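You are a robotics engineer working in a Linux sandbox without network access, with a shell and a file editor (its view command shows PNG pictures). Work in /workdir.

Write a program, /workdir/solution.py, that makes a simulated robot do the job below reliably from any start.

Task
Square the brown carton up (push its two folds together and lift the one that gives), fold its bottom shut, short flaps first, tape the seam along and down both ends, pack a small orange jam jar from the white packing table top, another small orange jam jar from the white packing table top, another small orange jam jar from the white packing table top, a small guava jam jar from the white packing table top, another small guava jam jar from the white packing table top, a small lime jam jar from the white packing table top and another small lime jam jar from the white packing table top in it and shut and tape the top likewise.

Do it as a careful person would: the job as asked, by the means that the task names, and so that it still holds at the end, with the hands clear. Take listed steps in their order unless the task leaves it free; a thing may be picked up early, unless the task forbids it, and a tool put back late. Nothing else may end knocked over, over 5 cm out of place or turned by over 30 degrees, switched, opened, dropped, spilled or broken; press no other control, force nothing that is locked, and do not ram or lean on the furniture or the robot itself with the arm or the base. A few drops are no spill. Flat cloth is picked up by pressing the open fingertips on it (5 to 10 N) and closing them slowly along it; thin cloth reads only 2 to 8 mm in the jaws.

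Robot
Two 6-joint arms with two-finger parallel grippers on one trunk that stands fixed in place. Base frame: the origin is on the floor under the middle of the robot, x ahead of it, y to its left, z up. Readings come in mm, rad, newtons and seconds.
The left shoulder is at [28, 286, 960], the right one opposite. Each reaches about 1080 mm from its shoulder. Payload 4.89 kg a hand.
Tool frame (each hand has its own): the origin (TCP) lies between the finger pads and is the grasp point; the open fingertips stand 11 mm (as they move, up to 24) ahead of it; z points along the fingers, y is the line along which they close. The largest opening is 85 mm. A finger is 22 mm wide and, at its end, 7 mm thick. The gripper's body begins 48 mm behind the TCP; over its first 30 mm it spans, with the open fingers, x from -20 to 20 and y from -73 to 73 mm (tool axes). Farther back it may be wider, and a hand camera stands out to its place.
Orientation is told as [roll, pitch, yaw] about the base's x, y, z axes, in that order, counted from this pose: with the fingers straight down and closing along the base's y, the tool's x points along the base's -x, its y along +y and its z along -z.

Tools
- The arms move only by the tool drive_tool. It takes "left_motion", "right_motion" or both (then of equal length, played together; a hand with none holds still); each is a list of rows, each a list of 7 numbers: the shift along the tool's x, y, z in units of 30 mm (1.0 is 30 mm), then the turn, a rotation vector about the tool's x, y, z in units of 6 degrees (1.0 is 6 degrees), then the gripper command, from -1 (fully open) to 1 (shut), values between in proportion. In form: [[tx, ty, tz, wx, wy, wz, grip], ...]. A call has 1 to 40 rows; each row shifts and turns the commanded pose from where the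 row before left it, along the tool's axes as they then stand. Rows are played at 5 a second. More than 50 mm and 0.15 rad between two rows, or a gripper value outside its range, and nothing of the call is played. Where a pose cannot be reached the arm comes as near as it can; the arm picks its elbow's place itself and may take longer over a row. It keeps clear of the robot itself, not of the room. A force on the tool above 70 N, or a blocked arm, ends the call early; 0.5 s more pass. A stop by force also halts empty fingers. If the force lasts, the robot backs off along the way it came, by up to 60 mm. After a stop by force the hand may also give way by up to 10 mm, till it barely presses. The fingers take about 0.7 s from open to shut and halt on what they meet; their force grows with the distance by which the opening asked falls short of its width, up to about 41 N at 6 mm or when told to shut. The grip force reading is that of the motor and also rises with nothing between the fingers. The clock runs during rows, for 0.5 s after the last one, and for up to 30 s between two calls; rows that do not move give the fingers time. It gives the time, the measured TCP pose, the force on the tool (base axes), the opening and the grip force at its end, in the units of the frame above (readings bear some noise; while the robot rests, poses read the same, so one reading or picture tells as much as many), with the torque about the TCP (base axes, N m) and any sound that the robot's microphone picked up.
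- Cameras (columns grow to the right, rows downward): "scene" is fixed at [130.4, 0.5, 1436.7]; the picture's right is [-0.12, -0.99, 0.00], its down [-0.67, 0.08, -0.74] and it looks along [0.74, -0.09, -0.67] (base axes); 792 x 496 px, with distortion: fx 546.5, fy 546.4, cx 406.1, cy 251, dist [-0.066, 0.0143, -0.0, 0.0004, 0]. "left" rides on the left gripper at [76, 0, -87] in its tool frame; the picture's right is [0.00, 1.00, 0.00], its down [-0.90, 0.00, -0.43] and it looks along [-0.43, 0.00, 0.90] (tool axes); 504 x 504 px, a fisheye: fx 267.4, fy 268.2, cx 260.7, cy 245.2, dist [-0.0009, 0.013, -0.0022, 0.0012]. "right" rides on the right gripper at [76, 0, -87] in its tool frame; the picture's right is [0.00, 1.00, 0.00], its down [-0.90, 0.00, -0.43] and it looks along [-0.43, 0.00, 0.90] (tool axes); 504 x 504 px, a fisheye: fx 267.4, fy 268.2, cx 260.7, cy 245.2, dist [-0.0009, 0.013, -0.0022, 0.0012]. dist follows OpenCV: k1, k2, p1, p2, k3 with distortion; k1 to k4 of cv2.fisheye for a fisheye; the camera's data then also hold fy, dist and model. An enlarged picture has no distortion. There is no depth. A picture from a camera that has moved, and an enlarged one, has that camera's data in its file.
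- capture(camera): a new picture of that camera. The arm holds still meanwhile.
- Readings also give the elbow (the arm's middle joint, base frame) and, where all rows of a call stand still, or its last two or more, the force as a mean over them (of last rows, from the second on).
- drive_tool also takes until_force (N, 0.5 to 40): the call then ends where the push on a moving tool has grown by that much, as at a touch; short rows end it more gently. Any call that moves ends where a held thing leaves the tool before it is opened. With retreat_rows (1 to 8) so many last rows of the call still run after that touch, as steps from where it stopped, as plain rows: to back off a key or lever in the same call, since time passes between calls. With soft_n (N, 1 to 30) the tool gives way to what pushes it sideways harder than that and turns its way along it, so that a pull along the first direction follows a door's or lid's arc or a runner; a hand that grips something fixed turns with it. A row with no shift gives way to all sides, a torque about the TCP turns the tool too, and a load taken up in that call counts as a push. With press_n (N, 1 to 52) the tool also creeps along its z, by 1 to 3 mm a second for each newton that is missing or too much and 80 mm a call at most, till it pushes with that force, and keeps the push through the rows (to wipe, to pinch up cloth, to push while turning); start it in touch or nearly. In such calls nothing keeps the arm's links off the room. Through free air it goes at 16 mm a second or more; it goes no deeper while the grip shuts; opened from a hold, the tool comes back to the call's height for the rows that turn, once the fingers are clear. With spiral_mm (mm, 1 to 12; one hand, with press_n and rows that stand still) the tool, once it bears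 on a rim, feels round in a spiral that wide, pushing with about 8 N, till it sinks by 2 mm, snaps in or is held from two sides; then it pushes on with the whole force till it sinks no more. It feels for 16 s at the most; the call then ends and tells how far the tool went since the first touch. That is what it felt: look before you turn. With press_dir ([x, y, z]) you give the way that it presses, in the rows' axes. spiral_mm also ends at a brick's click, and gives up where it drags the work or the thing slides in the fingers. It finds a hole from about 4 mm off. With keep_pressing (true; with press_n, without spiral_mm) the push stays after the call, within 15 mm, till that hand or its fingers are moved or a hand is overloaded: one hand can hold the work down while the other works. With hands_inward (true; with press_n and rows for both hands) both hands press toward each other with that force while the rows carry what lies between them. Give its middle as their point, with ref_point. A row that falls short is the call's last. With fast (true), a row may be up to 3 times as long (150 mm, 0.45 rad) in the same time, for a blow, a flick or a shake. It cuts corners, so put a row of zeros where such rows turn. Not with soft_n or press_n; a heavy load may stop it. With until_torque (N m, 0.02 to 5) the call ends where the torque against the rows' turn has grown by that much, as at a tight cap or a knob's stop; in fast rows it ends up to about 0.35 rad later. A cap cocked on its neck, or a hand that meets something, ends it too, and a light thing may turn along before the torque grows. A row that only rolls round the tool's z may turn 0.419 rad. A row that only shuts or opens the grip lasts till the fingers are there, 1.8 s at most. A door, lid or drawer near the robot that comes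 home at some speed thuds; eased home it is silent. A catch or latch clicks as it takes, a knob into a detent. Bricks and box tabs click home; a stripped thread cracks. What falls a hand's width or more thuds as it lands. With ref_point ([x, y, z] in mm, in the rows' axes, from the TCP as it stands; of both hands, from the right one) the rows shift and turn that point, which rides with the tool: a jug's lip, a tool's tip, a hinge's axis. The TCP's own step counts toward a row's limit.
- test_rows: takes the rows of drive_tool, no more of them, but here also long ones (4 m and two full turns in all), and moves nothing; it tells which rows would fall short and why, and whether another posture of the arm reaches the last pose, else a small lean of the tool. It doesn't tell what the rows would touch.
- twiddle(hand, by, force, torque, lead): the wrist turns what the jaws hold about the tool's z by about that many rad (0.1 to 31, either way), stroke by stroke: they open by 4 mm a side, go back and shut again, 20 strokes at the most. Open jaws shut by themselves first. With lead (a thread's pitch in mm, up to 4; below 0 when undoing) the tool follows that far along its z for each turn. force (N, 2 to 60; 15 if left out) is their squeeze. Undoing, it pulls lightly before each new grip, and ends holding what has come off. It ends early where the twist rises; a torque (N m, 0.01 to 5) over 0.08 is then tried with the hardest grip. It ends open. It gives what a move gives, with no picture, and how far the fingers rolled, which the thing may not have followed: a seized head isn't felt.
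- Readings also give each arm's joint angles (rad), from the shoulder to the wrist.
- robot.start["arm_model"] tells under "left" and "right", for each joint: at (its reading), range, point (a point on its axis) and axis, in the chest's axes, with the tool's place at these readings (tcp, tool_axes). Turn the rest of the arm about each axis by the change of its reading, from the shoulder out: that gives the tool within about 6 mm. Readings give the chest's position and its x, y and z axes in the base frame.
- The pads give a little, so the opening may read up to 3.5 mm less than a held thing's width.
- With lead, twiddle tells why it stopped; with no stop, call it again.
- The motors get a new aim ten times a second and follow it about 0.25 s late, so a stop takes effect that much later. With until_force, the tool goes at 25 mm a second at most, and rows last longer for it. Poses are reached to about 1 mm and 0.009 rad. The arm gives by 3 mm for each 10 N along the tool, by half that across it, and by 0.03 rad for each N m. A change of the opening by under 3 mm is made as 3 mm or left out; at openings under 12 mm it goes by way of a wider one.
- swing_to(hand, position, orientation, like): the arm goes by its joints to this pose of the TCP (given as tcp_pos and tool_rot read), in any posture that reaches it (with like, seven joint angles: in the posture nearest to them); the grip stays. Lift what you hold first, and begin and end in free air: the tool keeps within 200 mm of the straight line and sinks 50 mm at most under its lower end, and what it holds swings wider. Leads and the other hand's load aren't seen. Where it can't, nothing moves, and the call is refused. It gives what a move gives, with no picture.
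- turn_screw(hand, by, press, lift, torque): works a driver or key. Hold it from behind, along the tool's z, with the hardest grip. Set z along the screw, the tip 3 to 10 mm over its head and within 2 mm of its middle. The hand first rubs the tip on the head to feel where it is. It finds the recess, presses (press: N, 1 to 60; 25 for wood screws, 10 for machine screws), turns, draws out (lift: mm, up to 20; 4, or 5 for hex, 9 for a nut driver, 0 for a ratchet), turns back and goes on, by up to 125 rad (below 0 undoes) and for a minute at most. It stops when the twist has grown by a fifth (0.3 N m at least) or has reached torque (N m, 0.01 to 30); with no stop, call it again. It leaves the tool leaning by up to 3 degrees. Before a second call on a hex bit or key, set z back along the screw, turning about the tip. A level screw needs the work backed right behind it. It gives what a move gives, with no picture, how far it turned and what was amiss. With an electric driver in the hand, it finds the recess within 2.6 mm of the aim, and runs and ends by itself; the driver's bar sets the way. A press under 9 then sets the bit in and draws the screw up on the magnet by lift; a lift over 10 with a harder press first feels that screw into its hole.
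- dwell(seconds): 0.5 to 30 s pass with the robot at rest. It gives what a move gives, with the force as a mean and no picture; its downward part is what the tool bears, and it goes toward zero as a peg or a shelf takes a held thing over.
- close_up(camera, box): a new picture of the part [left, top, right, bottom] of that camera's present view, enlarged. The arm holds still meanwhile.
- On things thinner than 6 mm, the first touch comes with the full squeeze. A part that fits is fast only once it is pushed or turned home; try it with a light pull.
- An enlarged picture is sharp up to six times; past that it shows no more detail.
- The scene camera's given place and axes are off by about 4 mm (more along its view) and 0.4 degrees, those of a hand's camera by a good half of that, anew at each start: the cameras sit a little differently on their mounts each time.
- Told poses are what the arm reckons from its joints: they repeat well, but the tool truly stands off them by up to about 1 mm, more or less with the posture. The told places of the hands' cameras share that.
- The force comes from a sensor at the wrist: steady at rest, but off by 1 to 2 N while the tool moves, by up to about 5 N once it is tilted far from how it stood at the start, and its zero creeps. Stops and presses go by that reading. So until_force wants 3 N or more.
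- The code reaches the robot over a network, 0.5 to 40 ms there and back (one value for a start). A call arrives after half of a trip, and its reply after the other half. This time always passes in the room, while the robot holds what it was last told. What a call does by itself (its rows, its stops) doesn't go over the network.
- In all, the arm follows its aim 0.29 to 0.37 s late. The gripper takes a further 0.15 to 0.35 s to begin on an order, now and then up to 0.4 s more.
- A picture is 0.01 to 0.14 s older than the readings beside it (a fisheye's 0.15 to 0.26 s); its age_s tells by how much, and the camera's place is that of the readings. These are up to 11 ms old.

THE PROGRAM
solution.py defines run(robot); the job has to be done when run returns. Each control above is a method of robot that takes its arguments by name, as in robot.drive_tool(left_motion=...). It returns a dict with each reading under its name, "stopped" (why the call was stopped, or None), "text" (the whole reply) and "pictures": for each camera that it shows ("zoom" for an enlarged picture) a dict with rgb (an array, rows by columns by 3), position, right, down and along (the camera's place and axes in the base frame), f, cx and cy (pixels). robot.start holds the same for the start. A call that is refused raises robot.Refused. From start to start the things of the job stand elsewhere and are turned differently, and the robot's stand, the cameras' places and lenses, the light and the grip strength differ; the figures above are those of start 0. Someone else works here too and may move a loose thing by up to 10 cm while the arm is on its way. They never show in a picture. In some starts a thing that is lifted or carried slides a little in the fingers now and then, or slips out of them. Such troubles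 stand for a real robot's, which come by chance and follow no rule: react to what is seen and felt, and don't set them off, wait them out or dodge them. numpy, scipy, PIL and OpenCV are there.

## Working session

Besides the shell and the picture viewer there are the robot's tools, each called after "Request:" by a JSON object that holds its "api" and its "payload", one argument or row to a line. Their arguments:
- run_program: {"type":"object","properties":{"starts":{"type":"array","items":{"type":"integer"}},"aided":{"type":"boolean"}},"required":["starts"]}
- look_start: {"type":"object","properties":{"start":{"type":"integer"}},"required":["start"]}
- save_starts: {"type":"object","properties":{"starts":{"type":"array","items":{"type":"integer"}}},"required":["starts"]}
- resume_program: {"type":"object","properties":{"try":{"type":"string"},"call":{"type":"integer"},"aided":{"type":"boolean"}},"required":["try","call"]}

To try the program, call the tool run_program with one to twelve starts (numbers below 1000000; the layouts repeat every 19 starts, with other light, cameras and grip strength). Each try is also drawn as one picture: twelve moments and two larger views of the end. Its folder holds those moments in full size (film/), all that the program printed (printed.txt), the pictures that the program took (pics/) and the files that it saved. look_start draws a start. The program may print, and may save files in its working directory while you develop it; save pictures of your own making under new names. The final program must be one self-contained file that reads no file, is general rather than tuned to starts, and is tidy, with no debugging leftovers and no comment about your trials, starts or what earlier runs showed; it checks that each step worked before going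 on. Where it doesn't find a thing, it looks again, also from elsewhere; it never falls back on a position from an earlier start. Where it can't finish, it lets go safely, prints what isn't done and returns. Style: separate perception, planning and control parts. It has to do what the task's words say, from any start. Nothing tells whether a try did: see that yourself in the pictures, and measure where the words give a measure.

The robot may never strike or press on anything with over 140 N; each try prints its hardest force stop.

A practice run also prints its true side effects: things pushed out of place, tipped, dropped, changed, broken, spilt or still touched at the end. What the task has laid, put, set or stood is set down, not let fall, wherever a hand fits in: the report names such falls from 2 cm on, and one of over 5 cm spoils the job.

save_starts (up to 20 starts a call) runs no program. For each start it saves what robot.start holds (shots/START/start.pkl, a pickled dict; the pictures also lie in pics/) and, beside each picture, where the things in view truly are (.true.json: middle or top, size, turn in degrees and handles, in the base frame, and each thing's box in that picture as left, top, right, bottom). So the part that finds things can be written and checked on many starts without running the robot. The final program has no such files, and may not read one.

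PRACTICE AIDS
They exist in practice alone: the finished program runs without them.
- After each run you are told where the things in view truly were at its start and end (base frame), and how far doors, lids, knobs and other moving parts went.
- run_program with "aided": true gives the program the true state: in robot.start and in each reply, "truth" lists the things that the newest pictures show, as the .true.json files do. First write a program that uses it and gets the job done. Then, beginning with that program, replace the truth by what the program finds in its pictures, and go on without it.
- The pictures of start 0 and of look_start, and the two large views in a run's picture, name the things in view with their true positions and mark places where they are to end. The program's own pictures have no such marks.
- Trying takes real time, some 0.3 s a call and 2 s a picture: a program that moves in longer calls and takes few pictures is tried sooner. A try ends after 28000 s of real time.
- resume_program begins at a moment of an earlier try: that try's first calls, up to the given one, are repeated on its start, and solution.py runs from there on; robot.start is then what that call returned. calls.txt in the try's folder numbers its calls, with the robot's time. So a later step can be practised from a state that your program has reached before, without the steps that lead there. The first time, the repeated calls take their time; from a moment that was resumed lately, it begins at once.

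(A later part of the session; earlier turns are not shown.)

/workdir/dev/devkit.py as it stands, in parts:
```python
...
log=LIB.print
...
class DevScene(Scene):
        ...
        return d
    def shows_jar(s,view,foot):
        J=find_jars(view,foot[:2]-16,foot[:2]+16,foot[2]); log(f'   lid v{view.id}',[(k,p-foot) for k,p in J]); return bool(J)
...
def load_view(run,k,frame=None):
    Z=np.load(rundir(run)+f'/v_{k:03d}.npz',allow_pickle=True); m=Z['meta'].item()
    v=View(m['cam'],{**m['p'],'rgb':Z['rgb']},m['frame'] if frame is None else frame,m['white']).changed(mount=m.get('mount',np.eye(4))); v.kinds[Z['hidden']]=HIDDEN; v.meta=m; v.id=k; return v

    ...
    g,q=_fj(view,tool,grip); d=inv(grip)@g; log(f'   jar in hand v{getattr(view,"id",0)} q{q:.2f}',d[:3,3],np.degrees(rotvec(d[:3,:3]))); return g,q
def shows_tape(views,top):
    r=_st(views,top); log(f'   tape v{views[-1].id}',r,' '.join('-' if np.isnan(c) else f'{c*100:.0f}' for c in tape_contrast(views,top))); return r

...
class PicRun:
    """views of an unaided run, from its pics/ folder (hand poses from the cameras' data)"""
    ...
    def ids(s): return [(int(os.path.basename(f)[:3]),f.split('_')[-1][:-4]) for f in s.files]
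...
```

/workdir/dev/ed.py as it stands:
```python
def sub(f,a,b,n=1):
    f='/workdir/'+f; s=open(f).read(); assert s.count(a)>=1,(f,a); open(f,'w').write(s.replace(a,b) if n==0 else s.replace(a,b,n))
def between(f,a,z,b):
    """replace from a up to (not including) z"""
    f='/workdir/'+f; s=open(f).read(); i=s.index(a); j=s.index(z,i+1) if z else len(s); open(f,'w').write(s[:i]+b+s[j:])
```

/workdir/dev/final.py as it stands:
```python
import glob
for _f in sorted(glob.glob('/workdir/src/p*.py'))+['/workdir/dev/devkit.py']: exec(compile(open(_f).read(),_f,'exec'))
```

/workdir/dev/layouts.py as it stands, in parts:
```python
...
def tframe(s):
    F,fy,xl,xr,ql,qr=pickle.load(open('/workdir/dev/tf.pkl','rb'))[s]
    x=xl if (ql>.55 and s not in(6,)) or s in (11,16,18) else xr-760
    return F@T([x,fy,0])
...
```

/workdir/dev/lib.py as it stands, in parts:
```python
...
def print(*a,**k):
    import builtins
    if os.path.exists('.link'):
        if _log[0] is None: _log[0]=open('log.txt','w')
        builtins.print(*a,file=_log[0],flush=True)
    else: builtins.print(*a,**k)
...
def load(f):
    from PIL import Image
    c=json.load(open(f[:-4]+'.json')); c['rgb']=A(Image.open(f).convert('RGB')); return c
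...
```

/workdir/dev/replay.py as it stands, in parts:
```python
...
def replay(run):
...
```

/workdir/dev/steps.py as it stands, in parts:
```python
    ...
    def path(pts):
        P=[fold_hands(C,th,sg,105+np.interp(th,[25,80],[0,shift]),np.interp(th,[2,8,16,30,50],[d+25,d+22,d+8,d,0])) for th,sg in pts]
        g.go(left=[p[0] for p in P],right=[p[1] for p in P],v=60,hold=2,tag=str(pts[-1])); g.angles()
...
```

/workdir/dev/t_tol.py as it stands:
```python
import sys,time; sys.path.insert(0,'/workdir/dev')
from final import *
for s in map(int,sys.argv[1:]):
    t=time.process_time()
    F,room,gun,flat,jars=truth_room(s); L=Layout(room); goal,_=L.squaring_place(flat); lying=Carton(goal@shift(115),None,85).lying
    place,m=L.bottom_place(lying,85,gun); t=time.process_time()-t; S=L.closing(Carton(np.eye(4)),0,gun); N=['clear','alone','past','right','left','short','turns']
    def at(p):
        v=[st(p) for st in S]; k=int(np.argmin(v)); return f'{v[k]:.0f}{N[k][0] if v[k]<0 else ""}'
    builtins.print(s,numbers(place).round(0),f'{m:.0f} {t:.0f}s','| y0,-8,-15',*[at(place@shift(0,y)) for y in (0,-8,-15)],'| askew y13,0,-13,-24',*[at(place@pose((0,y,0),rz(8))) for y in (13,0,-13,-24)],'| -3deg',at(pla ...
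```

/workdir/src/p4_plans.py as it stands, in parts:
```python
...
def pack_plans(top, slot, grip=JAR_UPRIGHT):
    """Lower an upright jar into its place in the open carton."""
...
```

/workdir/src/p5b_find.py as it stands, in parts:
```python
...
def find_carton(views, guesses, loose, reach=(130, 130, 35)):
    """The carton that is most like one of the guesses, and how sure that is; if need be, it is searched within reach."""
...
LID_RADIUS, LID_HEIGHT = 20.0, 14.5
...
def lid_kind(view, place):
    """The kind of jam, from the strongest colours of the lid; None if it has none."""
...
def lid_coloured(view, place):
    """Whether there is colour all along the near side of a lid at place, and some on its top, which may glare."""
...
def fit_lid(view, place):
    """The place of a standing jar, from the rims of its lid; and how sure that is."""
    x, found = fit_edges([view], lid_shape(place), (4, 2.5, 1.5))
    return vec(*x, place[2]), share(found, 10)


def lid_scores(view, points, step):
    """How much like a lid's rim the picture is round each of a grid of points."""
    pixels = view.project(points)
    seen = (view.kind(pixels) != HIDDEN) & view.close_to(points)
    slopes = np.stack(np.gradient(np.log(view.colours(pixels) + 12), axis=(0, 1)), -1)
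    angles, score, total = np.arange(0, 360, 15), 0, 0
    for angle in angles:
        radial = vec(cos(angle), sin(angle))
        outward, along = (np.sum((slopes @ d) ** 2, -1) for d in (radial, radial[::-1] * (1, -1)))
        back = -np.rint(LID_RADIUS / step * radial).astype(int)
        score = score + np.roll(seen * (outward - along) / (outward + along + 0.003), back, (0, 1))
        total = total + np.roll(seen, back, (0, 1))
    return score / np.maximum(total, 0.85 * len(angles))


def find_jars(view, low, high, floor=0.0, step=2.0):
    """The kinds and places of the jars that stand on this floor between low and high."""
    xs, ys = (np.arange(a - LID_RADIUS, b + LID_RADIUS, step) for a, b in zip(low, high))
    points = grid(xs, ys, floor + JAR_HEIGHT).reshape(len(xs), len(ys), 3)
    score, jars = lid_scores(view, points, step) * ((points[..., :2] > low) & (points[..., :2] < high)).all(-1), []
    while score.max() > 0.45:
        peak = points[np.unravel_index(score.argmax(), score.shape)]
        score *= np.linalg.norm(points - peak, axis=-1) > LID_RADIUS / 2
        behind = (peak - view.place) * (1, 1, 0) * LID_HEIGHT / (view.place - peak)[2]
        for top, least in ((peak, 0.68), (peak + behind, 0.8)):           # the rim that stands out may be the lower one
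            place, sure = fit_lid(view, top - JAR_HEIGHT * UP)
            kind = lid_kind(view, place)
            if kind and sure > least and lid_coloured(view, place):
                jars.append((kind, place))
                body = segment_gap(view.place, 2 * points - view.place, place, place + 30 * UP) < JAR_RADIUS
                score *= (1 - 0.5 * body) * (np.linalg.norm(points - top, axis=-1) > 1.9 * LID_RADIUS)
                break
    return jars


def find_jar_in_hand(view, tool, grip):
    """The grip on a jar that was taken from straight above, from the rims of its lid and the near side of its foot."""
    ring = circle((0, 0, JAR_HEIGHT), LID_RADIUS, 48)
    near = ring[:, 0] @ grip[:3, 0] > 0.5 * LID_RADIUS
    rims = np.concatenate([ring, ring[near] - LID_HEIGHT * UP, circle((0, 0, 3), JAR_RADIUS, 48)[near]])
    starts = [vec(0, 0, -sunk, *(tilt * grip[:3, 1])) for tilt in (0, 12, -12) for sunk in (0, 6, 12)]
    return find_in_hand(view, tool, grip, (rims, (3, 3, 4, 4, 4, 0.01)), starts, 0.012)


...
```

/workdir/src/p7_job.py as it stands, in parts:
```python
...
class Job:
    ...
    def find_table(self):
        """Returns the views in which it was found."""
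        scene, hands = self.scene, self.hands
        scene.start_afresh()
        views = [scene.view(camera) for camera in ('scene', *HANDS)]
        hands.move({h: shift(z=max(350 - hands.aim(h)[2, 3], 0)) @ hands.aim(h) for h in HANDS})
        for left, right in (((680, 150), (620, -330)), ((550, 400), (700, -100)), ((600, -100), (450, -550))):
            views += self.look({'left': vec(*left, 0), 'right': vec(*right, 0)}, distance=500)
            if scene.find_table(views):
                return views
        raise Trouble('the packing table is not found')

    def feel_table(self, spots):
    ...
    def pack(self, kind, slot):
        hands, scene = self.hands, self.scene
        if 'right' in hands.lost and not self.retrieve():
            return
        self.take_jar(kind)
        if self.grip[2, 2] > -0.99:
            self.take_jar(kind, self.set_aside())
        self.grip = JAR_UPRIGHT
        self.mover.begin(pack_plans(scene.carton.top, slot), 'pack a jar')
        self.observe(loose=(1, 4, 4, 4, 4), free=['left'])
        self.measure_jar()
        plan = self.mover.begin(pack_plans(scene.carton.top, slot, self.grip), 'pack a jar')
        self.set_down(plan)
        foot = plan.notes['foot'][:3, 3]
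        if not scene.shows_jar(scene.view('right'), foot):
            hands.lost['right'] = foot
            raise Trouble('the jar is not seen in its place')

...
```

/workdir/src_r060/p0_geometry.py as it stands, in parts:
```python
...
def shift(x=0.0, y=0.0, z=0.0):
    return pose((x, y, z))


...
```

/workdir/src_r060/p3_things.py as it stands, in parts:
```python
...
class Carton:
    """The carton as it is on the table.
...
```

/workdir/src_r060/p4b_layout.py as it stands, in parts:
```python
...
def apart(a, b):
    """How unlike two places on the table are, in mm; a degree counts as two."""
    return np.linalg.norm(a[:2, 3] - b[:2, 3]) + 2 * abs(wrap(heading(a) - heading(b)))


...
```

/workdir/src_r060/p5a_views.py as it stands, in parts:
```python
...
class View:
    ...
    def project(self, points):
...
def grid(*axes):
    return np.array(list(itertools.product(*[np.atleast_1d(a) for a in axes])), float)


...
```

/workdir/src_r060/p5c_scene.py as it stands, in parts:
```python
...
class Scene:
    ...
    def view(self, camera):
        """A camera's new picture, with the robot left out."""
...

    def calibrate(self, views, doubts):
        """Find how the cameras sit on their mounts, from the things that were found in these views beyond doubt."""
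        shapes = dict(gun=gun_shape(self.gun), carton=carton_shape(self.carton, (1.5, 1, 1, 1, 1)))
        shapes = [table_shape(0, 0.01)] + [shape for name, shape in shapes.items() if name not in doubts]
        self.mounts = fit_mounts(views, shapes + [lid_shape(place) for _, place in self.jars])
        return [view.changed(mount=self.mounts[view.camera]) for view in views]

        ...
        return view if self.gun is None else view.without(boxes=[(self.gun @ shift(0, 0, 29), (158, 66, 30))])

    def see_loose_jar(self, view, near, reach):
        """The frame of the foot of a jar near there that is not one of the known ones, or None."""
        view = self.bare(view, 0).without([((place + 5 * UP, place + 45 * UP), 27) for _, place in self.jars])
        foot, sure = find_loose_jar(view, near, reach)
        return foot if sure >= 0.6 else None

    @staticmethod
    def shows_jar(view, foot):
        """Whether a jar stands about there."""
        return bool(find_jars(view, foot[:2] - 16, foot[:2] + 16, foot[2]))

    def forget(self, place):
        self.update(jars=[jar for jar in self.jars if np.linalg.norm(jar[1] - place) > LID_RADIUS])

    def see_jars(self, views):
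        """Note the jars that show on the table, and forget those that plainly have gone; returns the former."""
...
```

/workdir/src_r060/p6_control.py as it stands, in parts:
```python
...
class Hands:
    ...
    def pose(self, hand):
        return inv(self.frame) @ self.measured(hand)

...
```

```bash
cd /workdir; export OMP_NUM_THREADS=1 OPENBLAS_NUM_THREADS=1; cat > dev/t_tab3.py <<'E'
# table search from hand views alone: first 4, then (if the run has them as high looks) 6
import sys,time; sys.path.insert(0,'/workdir/dev')
from final import *
F0=shift(z=740)
for run in sys.argv[1:]:
    R=PicRun(run); ids=[i for i in R.ids() if i[0]>0]; T=inv(F0)@LY.tframe(R.start%19); out=[]
    V=[R.view(k,F0,c) for k,c in ids[:7]]
    for W in (V[1:5],V[1:7]):
        f,q=find_table(W); out.append(f'{apart(T,f):.0f}:{q:.2f}')
    builtins.print(run,R.start%19,*out,flush=True)
E
(python dev/t_tab3.py 060_start87 060_start76 060_start78 060_start84 057_start65 > /tmp/t1.txt 2>&1 &) ; python dev/t_tab3.py 057_start70 057_start73 057_start75 060_start80 053_start28 > /tmp/t2.txt 2>&1; sleep 15; cat /tmp/t1.txt /tmp/t2.txt; python - <<'E'
import json,glob
for f in sorted(glob.glob('/workdir/runs/060_start*/pics/000_scene.json')): print(f[19:26],json.load(open(f))['position'])
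E
```

```text
060_start87 11 308:0.46 23:0.80
060_start76 0 11:0.74 7:0.76
060_start78 2 2:0.94 2:0.83
060_start84 8 15:0.89 8:0.78
057_start65 8 6:0.95 65:0.92
057_start70 13 15:1.08 7:1.04
057_start73 16 16:1.01 17:0.78
057_start75 18 1:0.84 3:0.79
060_start80 4 42:0.80 41:0.78
053_start28 9 19:0.57 145:0.34
tart76/ [1012.0, -505.9, 1512.5]
tart77/ [906.4, -738.5, 1476.3]
tart78/ [817.2, -463.0, 1582.4]
tart79/ [693.3, -909.7, 1582.9]
tart80/ [-316.9, 178.7, 1512.4]
tart81/ [-64.3, 210.5, 1329.6]
tart82/ [847.5, -605.5, 1570.2]
tart83/ [-38.8, 84.0, 1371.2]
tart84/ [-23.4, -92.9, 1651.9]
tart85/ [-113.4, 103.5, 1379.7]
tart86/ [812.0, -537.7, 1449.0]
tart87/ [-146.6, 112.9, 1806.7]
```

```bash
cd /workdir; export OMP_NUM_THREADS=1 OPENBLAS_NUM_THREADS=1; python - <<'E'
import sys; sys.path.insert(0,'dev')
from ed import *
J='src/p7_job.py'
sub(J,'''            if scene.find_table(views):
                return views
''','''            if scene.find_table(views):
                return views
            views = [view for view in views if view.fisheye]      # the robot's head may be in the scene camera's way
''')
E
cat > /tmp/a.py <<'E'
import sys; sys.path.insert(0,'/workdir/dev')
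from replay import *
P=builtins.print
for s in map(int,sys.argv[1:]):
    R=replay(f'060_start{s}'); ids=R.ids(); pairs=[(ids[i-1][0],ids[i+1][0]) for i in range(1,len(ids)-1) if ids[i][1]=='right' and ids[i-1]==(ids[i][0]-1,'left') and ids[i+1][1]=='right' and 6<=ids[i+1][0]-ids[i][0]<=10 and ids[i][0]>200]
    c=None; out=[]
    for (kl,kr),slot in zip(pairs,JAR_SLOTS if len(pairs)==7 else []):
        if c is None: c,q=find_carton([R.v(kl),R.v(kl+1)],[Carton(pose((u,v,0),rz(a)),lower=SHUT,upper=(-52,)*4) for u,v,a in ((310,110,95),(280,200,115))],(1,4,4,4,4))
        v=R.v(kr); foot=pack_plans(c.top,slot).__next__().notes['foot'][:3,3]; low,high=foot[:2]-16,foot[:2]+16; step=2.
        xs, ys = (np.arange(a - LID_RADIUS, b + LID_RADIUS, step) for a, b in zip(low, high)); points = grid(xs, ys, foot[2] + JAR_HEIGHT).reshape(len(xs), len(ys), 3)
        score=lid_scores(v, points, step) * ((points[..., :2] > low) & (points[..., :2] < high)).all(-1); peak = points[np.unravel_index(score.argmax(), score.shape)]
        place,sure=fit_lid(v,peak-JAR_HEIGHT*UP); out.append(f'{score.max():.2f}/{sure:.2f}/{str(lid_kind(v,place))[0]}{"" if lid_coloured(v,place) else "!"}/{np.linalg.norm(place-foot):.0f}')
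    P(s,len(pairs),*out,flush=True)
E
(python /tmp/a.py 80 77 79 81 > /tmp/t1.txt 2>&1 &) ; python /tmp/a.py 83 84 85 86 87 > /tmp/t2.txt 2>&1; sleep 5; cat /tmp/t1.txt /tmp/t2.txt | cut -c1-220
```

```text
80 7 0.12/0.12/N/19 0.47/0.46/o/8 0.08/0.09/N/20 0.94/0.94/o/7 0.13/0.21/N/21 0.15/0.09/N/12 0.17/0.27/o/19
77 7 0.95/0.83/o/4 0.94/0.80/o/1 0.89/0.76/o/5 0.88/0.83/g/2 0.96/0.79/g/2 0.95/0.93/l/2 0.93/0.93/l/3
79 7 0.93/0.89/o/2 0.93/0.71/o/4 0.91/0.90/o/5 0.89/0.64/g!/5 0.91/0.93/g/1 0.90/0.90/l/1 0.92/1.00/l/2
81 7 0.95/0.79/o/3 0.92/0.79/o/2 0.91/0.83/o/7 0.88/0.83/g/4 0.94/0.90/g/0 0.90/0.90/l/2 0.93/1.00/l/1
83 7 0.96/0.93/o/2 0.91/0.86/o/2 0.89/0.90/o/4 0.84/0.79/g/3 0.93/0.89/g/1 0.88/0.87/l/1 0.88/0.97/l/1
84 7 0.18/0.37/o/11 0.29/0.59/o/10 0.34/0.58/o/9 0.85/0.79/g/18 0.33/0.77/o/19 0.19/0.70/o/19 0.19/0.23/o/17
85 7 0.94/0.90/o/1 0.93/0.83/o/2 0.90/0.76/o/10 0.88/0.79/g/5 0.93/0.86/g/1 0.91/1.00/l/3 0.95/0.90/l/2
86 7 0.18/0.25/N/19 0.26/0.33/o/15 0.18/0.12/N/8 0.93/0.84/o/8 0.96/0.97/o/5 0.20/0.16/N/16 0.94/0.97/l/8
87 7 0.19/0.29/o/20 0.17/0.09/N/17 0.32/0.17/o/14 0.28/0.47/o/4 0.28/0.42/o/18 0.35/0.38/o/5 0.37/0.31/o/4
```

```bash
cd /workdir; export OMP_NUM_THREADS=1 OPENBLAS_NUM_THREADS=1; grep -n "find_jars\|lid_scores" src/*.py dev/devkit.py dev/dry.py; python - <<'E'
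import sys; sys.path.insert(0,'dev')
from ed import *
F,S='src/p5b_find.py','src/p5c_scene.py'
sub(F,'''def lid_scores(view, points, step):
    """How much like a lid's rim the picture is round each of a grid of points."""
    pixels = view.project(points)
''','''def lid_scores(view, low, high, floor=0.0, step=2.0):
    """A grid of points at the lids' height over this floor, and how much like a rim the picture is round each of them."""
    xs, ys = (np.arange(a - LID_RADIUS, b + LID_RADIUS, step) for a, b in zip(low, high))
    points = grid(xs, ys, floor + JAR_HEIGHT).reshape(len(xs), len(ys), 3)
    pixels = view.project(points)
''')
sub(F,"    return score / np.maximum(total, 0.85 * len(angles))\n","    return points, score / np.maximum(total, 0.85 * len(angles)) * ((points[..., :2] > low) & (points[..., :2] < high)).all(-1)\n")
between(F,"def find_jars(","    while score.max() > 0.45:",'''def find_jars(view, low, high):
    """The kinds and places of the jars that stand on the table between low and high."""
    (points, score), jars = lid_scores(view, low, high), []
''')
sub(F,'''def find_jar_in_hand(''','''def shows_jar(view, foot):
    """Whether a jar stands about there."""
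    return lid_scores(view, foot[:2] - 16, foot[:2] + 16, foot[2])[1].max() > 0.62


def find_jar_in_hand(''')
between(S,"    @staticmethod\n    def shows_jar","    def forget(","")
sub('src/p7_job.py',"scene.shows_jar(scene.view('right'), foot)","shows_jar(scene.view('right'), foot)")
between('dev/devkit.py',"    def shows_jar(s,view,foot):","    def calibrate(","")
sub('dev/devkit.py',"def shows_tape(views,top):","""def shows_jar(view,foot):
    p,q=lid_scores(view,foot[:2]-16,foot[:2]+16,foot[2]); log(f'   lid v{view.id} {q.max():.2f}',(p[np.unravel_index(q.argmax(),q.shape)]-foot)[:2]); return q.max()>.62
def shows_tape(views,top):""")
E
grep -n "shows_jar\|shows_tape\|def observe\|def see_carton" dev/dry.py; cat dr; cat > /tmp/a.py <<'E'
import sys; sys.path.insert(0,'/workdir/dev')
from final import *
P=builtins.print
# lid score at each slot, filled or still empty, in the views after each set-down
for f in sorted(glob.glob('runs/05[2459]*/log.txt')):
    d=f.split('/')[1]; full=[]; empty=[]; step=0
    for l in open(f):
        if l.startswith('== ') and l.split()[1].isdigit(): step=int(l.split()[1])
        m=re.match(r'   lid v(\d+)',l)
        if m and 6<=step<=12:
            v=load_view(d,int(m[1])); c=Carton(**v.meta['carton'])
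            for i,slot in enumerate(JAR_SLOTS):
                foot=next(pack_plans(c.top,slot)).notes['foot'][:3,3]; q=lid_scores(v,foot[:2]-16,foot[:2]+16,foot[2])[1].max()
                if i==step-6: full.append(q)
                elif i>step-6: empty.append(q)
    if full: P(d,'full',np.round(sorted(full)[:3],2),'empty',np.round(sorted(empty)[-3:],2))
E
python /tmp/a.py
```

```text
src/p5b_find.py:204:def lid_scores(view, points, step):
src/p5b_find.py:219:def find_jars(view, low, high, floor=0.0, step=2.0):
src/p5b_find.py:223:    score, jars = lid_scores(view, points, step) * ((points[..., :2] > low) & (points[..., :2] < high)).all(-1), []
src/p5c_scene.py:117:        return bool(find_jars(view, foot[:2] - 16, foot[:2] + 16, foot[2]))
src/p5c_scene.py:125:        found = [(view, *jar) for view in views for jar in find_jars(view, (30, 15), (TABLE_SIZE[0] - 10, 450))]
dev/devkit.py:104:        J=find_jars(view,foot[:2]-16,foot[:2]+16,foot[2]); log(f'   lid v{view.id}',[(k,p-foot) for k,p in J]); return bool(J)
31:    def see_carton(s,views,guesses,loose,least):
38:    def shows_jar(s,*a): return True
72:final.shows_tape=lambda *a:True
#!/bin/bash
# dr "args for cpu 1" "args for cpu 2"
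cd /workdir; export OMP_NUM_THREADS=1 OPENBLAS_NUM_THREADS=1
timeout 560 python dev/dry.py $1 > /tmp/d1.txt 2>&1 &
timeout 560 python dev/dry.py $2 > /tmp/d2.txt 2>&1; wait
cat /tmp/d1.txt /tmp/d2.txt | sed "s/'take a jar: -[0-9] r jars -[0-9]',\? \?//g; s/| retries \[\] //; s/| tight \[\] //; s/| moves {}//" | cut -c1-${W:-330}
052_start0 full [0.8 0.9 0.9] empty [0.5 0.5 0.5]
052_start1 full [0.9 0.9 0.9] empty [0.4 0.5 0.5]
052_start13 full [0.9 0.9 0.9] empty [0.5 0.6 0.6]
052_start16 full [0.9 0.9 0.9] empty [0.6 0.6 0.6]
052_start18 full [0.9 0.9 0.9] empty [0.5 0.6 0.6]
052_start8 full [0.9 0.9 0.9] empty [0.5 0.6 0.6]
054_start35 full [0.9 0.9] empty [0.5 0.6 0.6]
054_start41 full [0.9 0.9 0.9] empty [0.5 0.5 0.6]
```

```bash
cd /workdir; export OMP_NUM_THREADS=1 OPENBLAS_NUM_THREADS=1; sed -i 's/\[1\].max() > 0.62/[1].max() > 0.72/' src/p5b_find.py; sed -i 's/q.max()>.62/q.max()>.72/' dev/devkit.py; sed -i '/def shows_jar(s,\*a): return True/d; s/^final.shows_tape=lambda \*a:True/final.shows_tape=final.shows_jar=lambda *a:True/' dev/dry.py; cat dev/dry.py; sed -i 's/for y in (0,-8,-15)/for y in (6,0,-6,-12)/; s/y0,-8,-15/y6,0,-6,-12/' dev/t_tol.py; (python dev/t_tol.py 0 2 5 8 9 > /tmp/t1.txt &) ; python dev/t_tol.py 11 12 13 16 18 > /tmp/t2.txt; sleep 5; cat /tmp/t1.txt /tmp/t2.txt
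```

```text
"""kinematic dry run of the job with perfect perception: dry.py [-v] [-nSEED] starts.."""
import sys,time,traceback; sys.path.insert(0,'/workdir/dev')
import final
from final import *
P=builtins.print
FIND=Route.find
class FakeRobot:
    class Refused(Exception): pass
    def __init__(s,start): s.start=pickle.load(open(f'/workdir/shots/{start}/start.pkl','rb'))
class DryHands(Hands):
    def __init__(s,robot):
        s.command=None; Hands.__init__(s,robot); s.gaps=dict.fromkeys(HANDS,85.0); s.t=0; s.worst={}; s.label=''; s.width={'left':4,'right':40}
    def measured(s,h): return s.command[h] if s.command else Hands.measured(s,h)
    def gap(s,h): return s.width[h] if h in s.held else s.opening[h]
    def force(s,h): return np.zeros(3)
    def grip(s,gaps,rows=1): s.opening.update(gaps); s.t+=1.5
    def take(s,h,widths,parts=()): s.opening[h]=0; s.width[h]=np.mean(widths); s.held[h]=parts; s.t+=1.5; return True
    def reaches(s,plan): return True
    def drive(s,poses,**o):
        R=s.room; J={h:R.arms[h].joints(np.array(p))[0] for h,p in poses.items()}
        others={h:(R.arms[h].joints([s.aim(h)])[0][0],s.gap(h)) for h in HANDS}
        m=R.without(*R.solids).margins(J,{h:s.gap(h) for h in HANDS},s.held,('hand',),others).min()
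        s.worst[s.label]=min(m,s.worst.get(s.label,99))
        for h,p in poses.items(): s.command[h]=s.frame@p[-1]
        s.t+=len(p)/5+.6; s.heard+=' rip rip snap'
        return False
    def play(s,plan,*names):
        Hands.play(s,plan,*names); return 'touch' in names
class DryScene(Scene):
    def view(s,*a): return None
    def see_carton(s,views,guesses,loose,least):
        g=guesses[0]
        if s.noise is not None and apart(g.place,s.last)>1: g=g.but(place=g.place@pose((*s.noise.normal(size=2)*2.5,0),rz(s.noise.normal()*1.2)))
        s.last=g.place; s.update(carton=g); return True
    def carton_stayed(s,v): return True
    def see_gun(s,v,guess,*a): s.update(gun=guess); return True
    def see_jars(s,v): return list(s.jars)
class DryJob(Job):
    def __init__(s,start,seed=None,verbose=False):
        Job.__init__(s,DryHands(FakeRobot(start))); s.scene.__class__=DryScene; s.number=start; s.hands.room=s.room; s.verbose=verbose; s.tight=[]
        s.scene.noise=None if seed is None else np.random.default_rng(seed+start); s.scene.last=np.eye(4); s.retries=[]
        choose=s.mover.choose
        def logged(plans,what,*a,**k):
            p=choose(plans,what,*a,**k); s.hands.label=what; m=s.room.margin(p,others=s.mover.others()); w=why(s.room,p)
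            if float(w.split()[-1])>m+1.5: (h,)=p.gaps; w='other '+pair_why(s.room,p,s.mover.joints(OTHER[h]))
            if verbose: P('   ',what,f'{m:.0f}',w,flush=True)
            if m<3: s.tight.append(f'{what}: {m:.0f} {w}')
            return p
        s.mover.choose=logged
        find=FIND
        def routed(R,seed=0):
            t=time.process_time(); r=find(R,seed); t=time.process_time()-t
            if verbose and (r is None or t>1 or R.at_ends.min()<-25): P('      route',r is not None and len(r),f'{t:.1f}s ends',R.at_ends,[a.sign for a in R.arms],*R.ends.reshape(-1,6),flush=True)
            return r
        Route.find=routed
    def survey(s):
        F,room,gun,flat,jars=truth_room(s.number); s.scene.reframe(F); c=[t for t in LY.things(s.number) if t['name']=='carton leaflet']; c=apply(inv(F),c[0]['centre']) if c else vec(430,450,0)
        s.hands.move({h: shift(z=max(350 - s.hands.aim(h)[2, 3], 0)) @ s.hands.aim(h) for h in HANDS})
        s.scene.update(leaflet=room.leaflet,gun=gun,carton=Carton(flat,None,2),jars=jars)
        for left, right, roll in (((260, 180), (620, 190), 120), ((150, 200), (500, 200), -240)): s.mover.look({'left': vec(*left, 0), 'right': vec(*right, 30)}, roll)
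        s.hands.play(s.mover.begin([p for h in HANDS for p in feel_plans(h,grid((50,120,200,280),range(60,701,40),0)[:,[1,0,2]])], 'feel the table'))
    def report(s,e): s.retries.append(str(e)); P('RETRY',e,[f'{f.name}:{f.lineno}' for f in traceback.extract_tb(e.__traceback__)[1:] if 'src' in f.filename]); raise e
    def press_roller(s,top,stroke,free): s.hands.play(tape_plan(top,s.grip),stroke); return np.eye(4)
    def look(s,targets,**how):
        v=Job.look(s,targets,**how)
        if 'sources' in how: s.ends=getattr(s,'ends',[])+[round(float(unit(apply(s.hands.aim(h),CAMERA_AT)-t)@unit((how['sources'][h]-t)*(1,1,0))),2) for h,t in targets.items()]
        return v
    def measure_gun(s): return True
    def feel_flap(s,*a): pass
    def measure_jar(s): pass
final.shows_tape=final.shows_jar=lambda *a:True
def d(M): return f'({M[0,3]:.0f},{M[1,3]:.0f},{heading(M):.0f})'
def dry(start,seed=None,verbose=False,until=99):
    J=DryJob(start,seed,verbose); o=f'{start}:'; t=time.process_time(); slow=[]
    try:
        for i,(name,step) in enumerate(J.steps()[:until]):
            if verbose: P('==',i,name)
            t1=time.process_time(); J.persist(step)
            if time.process_time()-t1>12: slow.append(f'{i}:{time.process_time()-t1:.0f}s')
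            if i in (2,4): o+=' '+d(J.scene.carton.place)
        o+=' DONE'
    except Trouble as e: o+=f' FAIL step {i} {e}'
    P(o,f'robot {J.hands.t:.0f}s cpu {time.process_time()-t:.0f}s',*slow,'ends',getattr(J,'ends',None),'| retries',sorted(set(J.retries)),'| tight',sorted(set(J.tight)),'| moves',{k:round(v) for k,v in J.hands.worst.items() if v<-3},flush=True)
    return J
if __name__=='__main__':
    A=sys.argv[1:]; opt=lambda k,d=None:([int(a[2:]) for a in A if a[:2]==k] or [d])[0]
    for s in [int(a) for a in A if a[0]!='-']: dry(s,opt('-n'),'-v' in A,opt('-u',99))
0 [340. 108.  85.] 10 7s | y6,0,-6,-12 10 10 10 10 | askew y13,0,-13,-24 4 2 -1r -4r | -3deg 10
2 [400. 118. 105.] 10 9s | y6,0,-6,-12 10 10 10 10 | askew y13,0,-13,-24 6 3 -4r -19r | -3deg 9
5 [370. 118. 105.] 9 8s | y6,0,-6,-12 9 9 9 9 | askew y13,0,-13,-24 8 7 0 -19r | -3deg 9
8 [280. 221. 112.] 7 12s | y6,0,-6,-12 3 7 7 4 | askew y13,0,-13,-24 -1t -5t -7t -8t | -3deg -1a
9 [400. 138. 105.] 10 10s | y6,0,-6,-12 10 10 10 10 | askew y13,0,-13,-24 4 -2t -9t 1 | -3deg 10
11 [400. 138. 105.] 10 6s | y6,0,-6,-12 10 10 9 9 | askew y13,0,-13,-24 -2t 2 1 -4t | -3deg 10
12 [340. 138. 105.] 9 8s | y6,0,-6,-12 9 9 8 8 | askew y13,0,-13,-24 2 2 -1r -19r | -3deg 10
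13 [267. 233. 108.] 1 11s | y6,0,-6,-12 -4c 1 -2a -7a | askew y13,0,-13,-24 -8t -10t -11t -11t | -3deg -21a
16 [280. 266. 110.] 9 16s | y6,0,-6,-12 3 9 10 8 | askew y13,0,-13,-24 -6t -3t -6t -8t | -3deg 8
18 [280. 220. 120.] -6 12s | y6,0,-6,-12 -5t -6t -6t -7t | askew y13,0,-13,-24 -6t -6t -9t -11t | -3deg -4t
```

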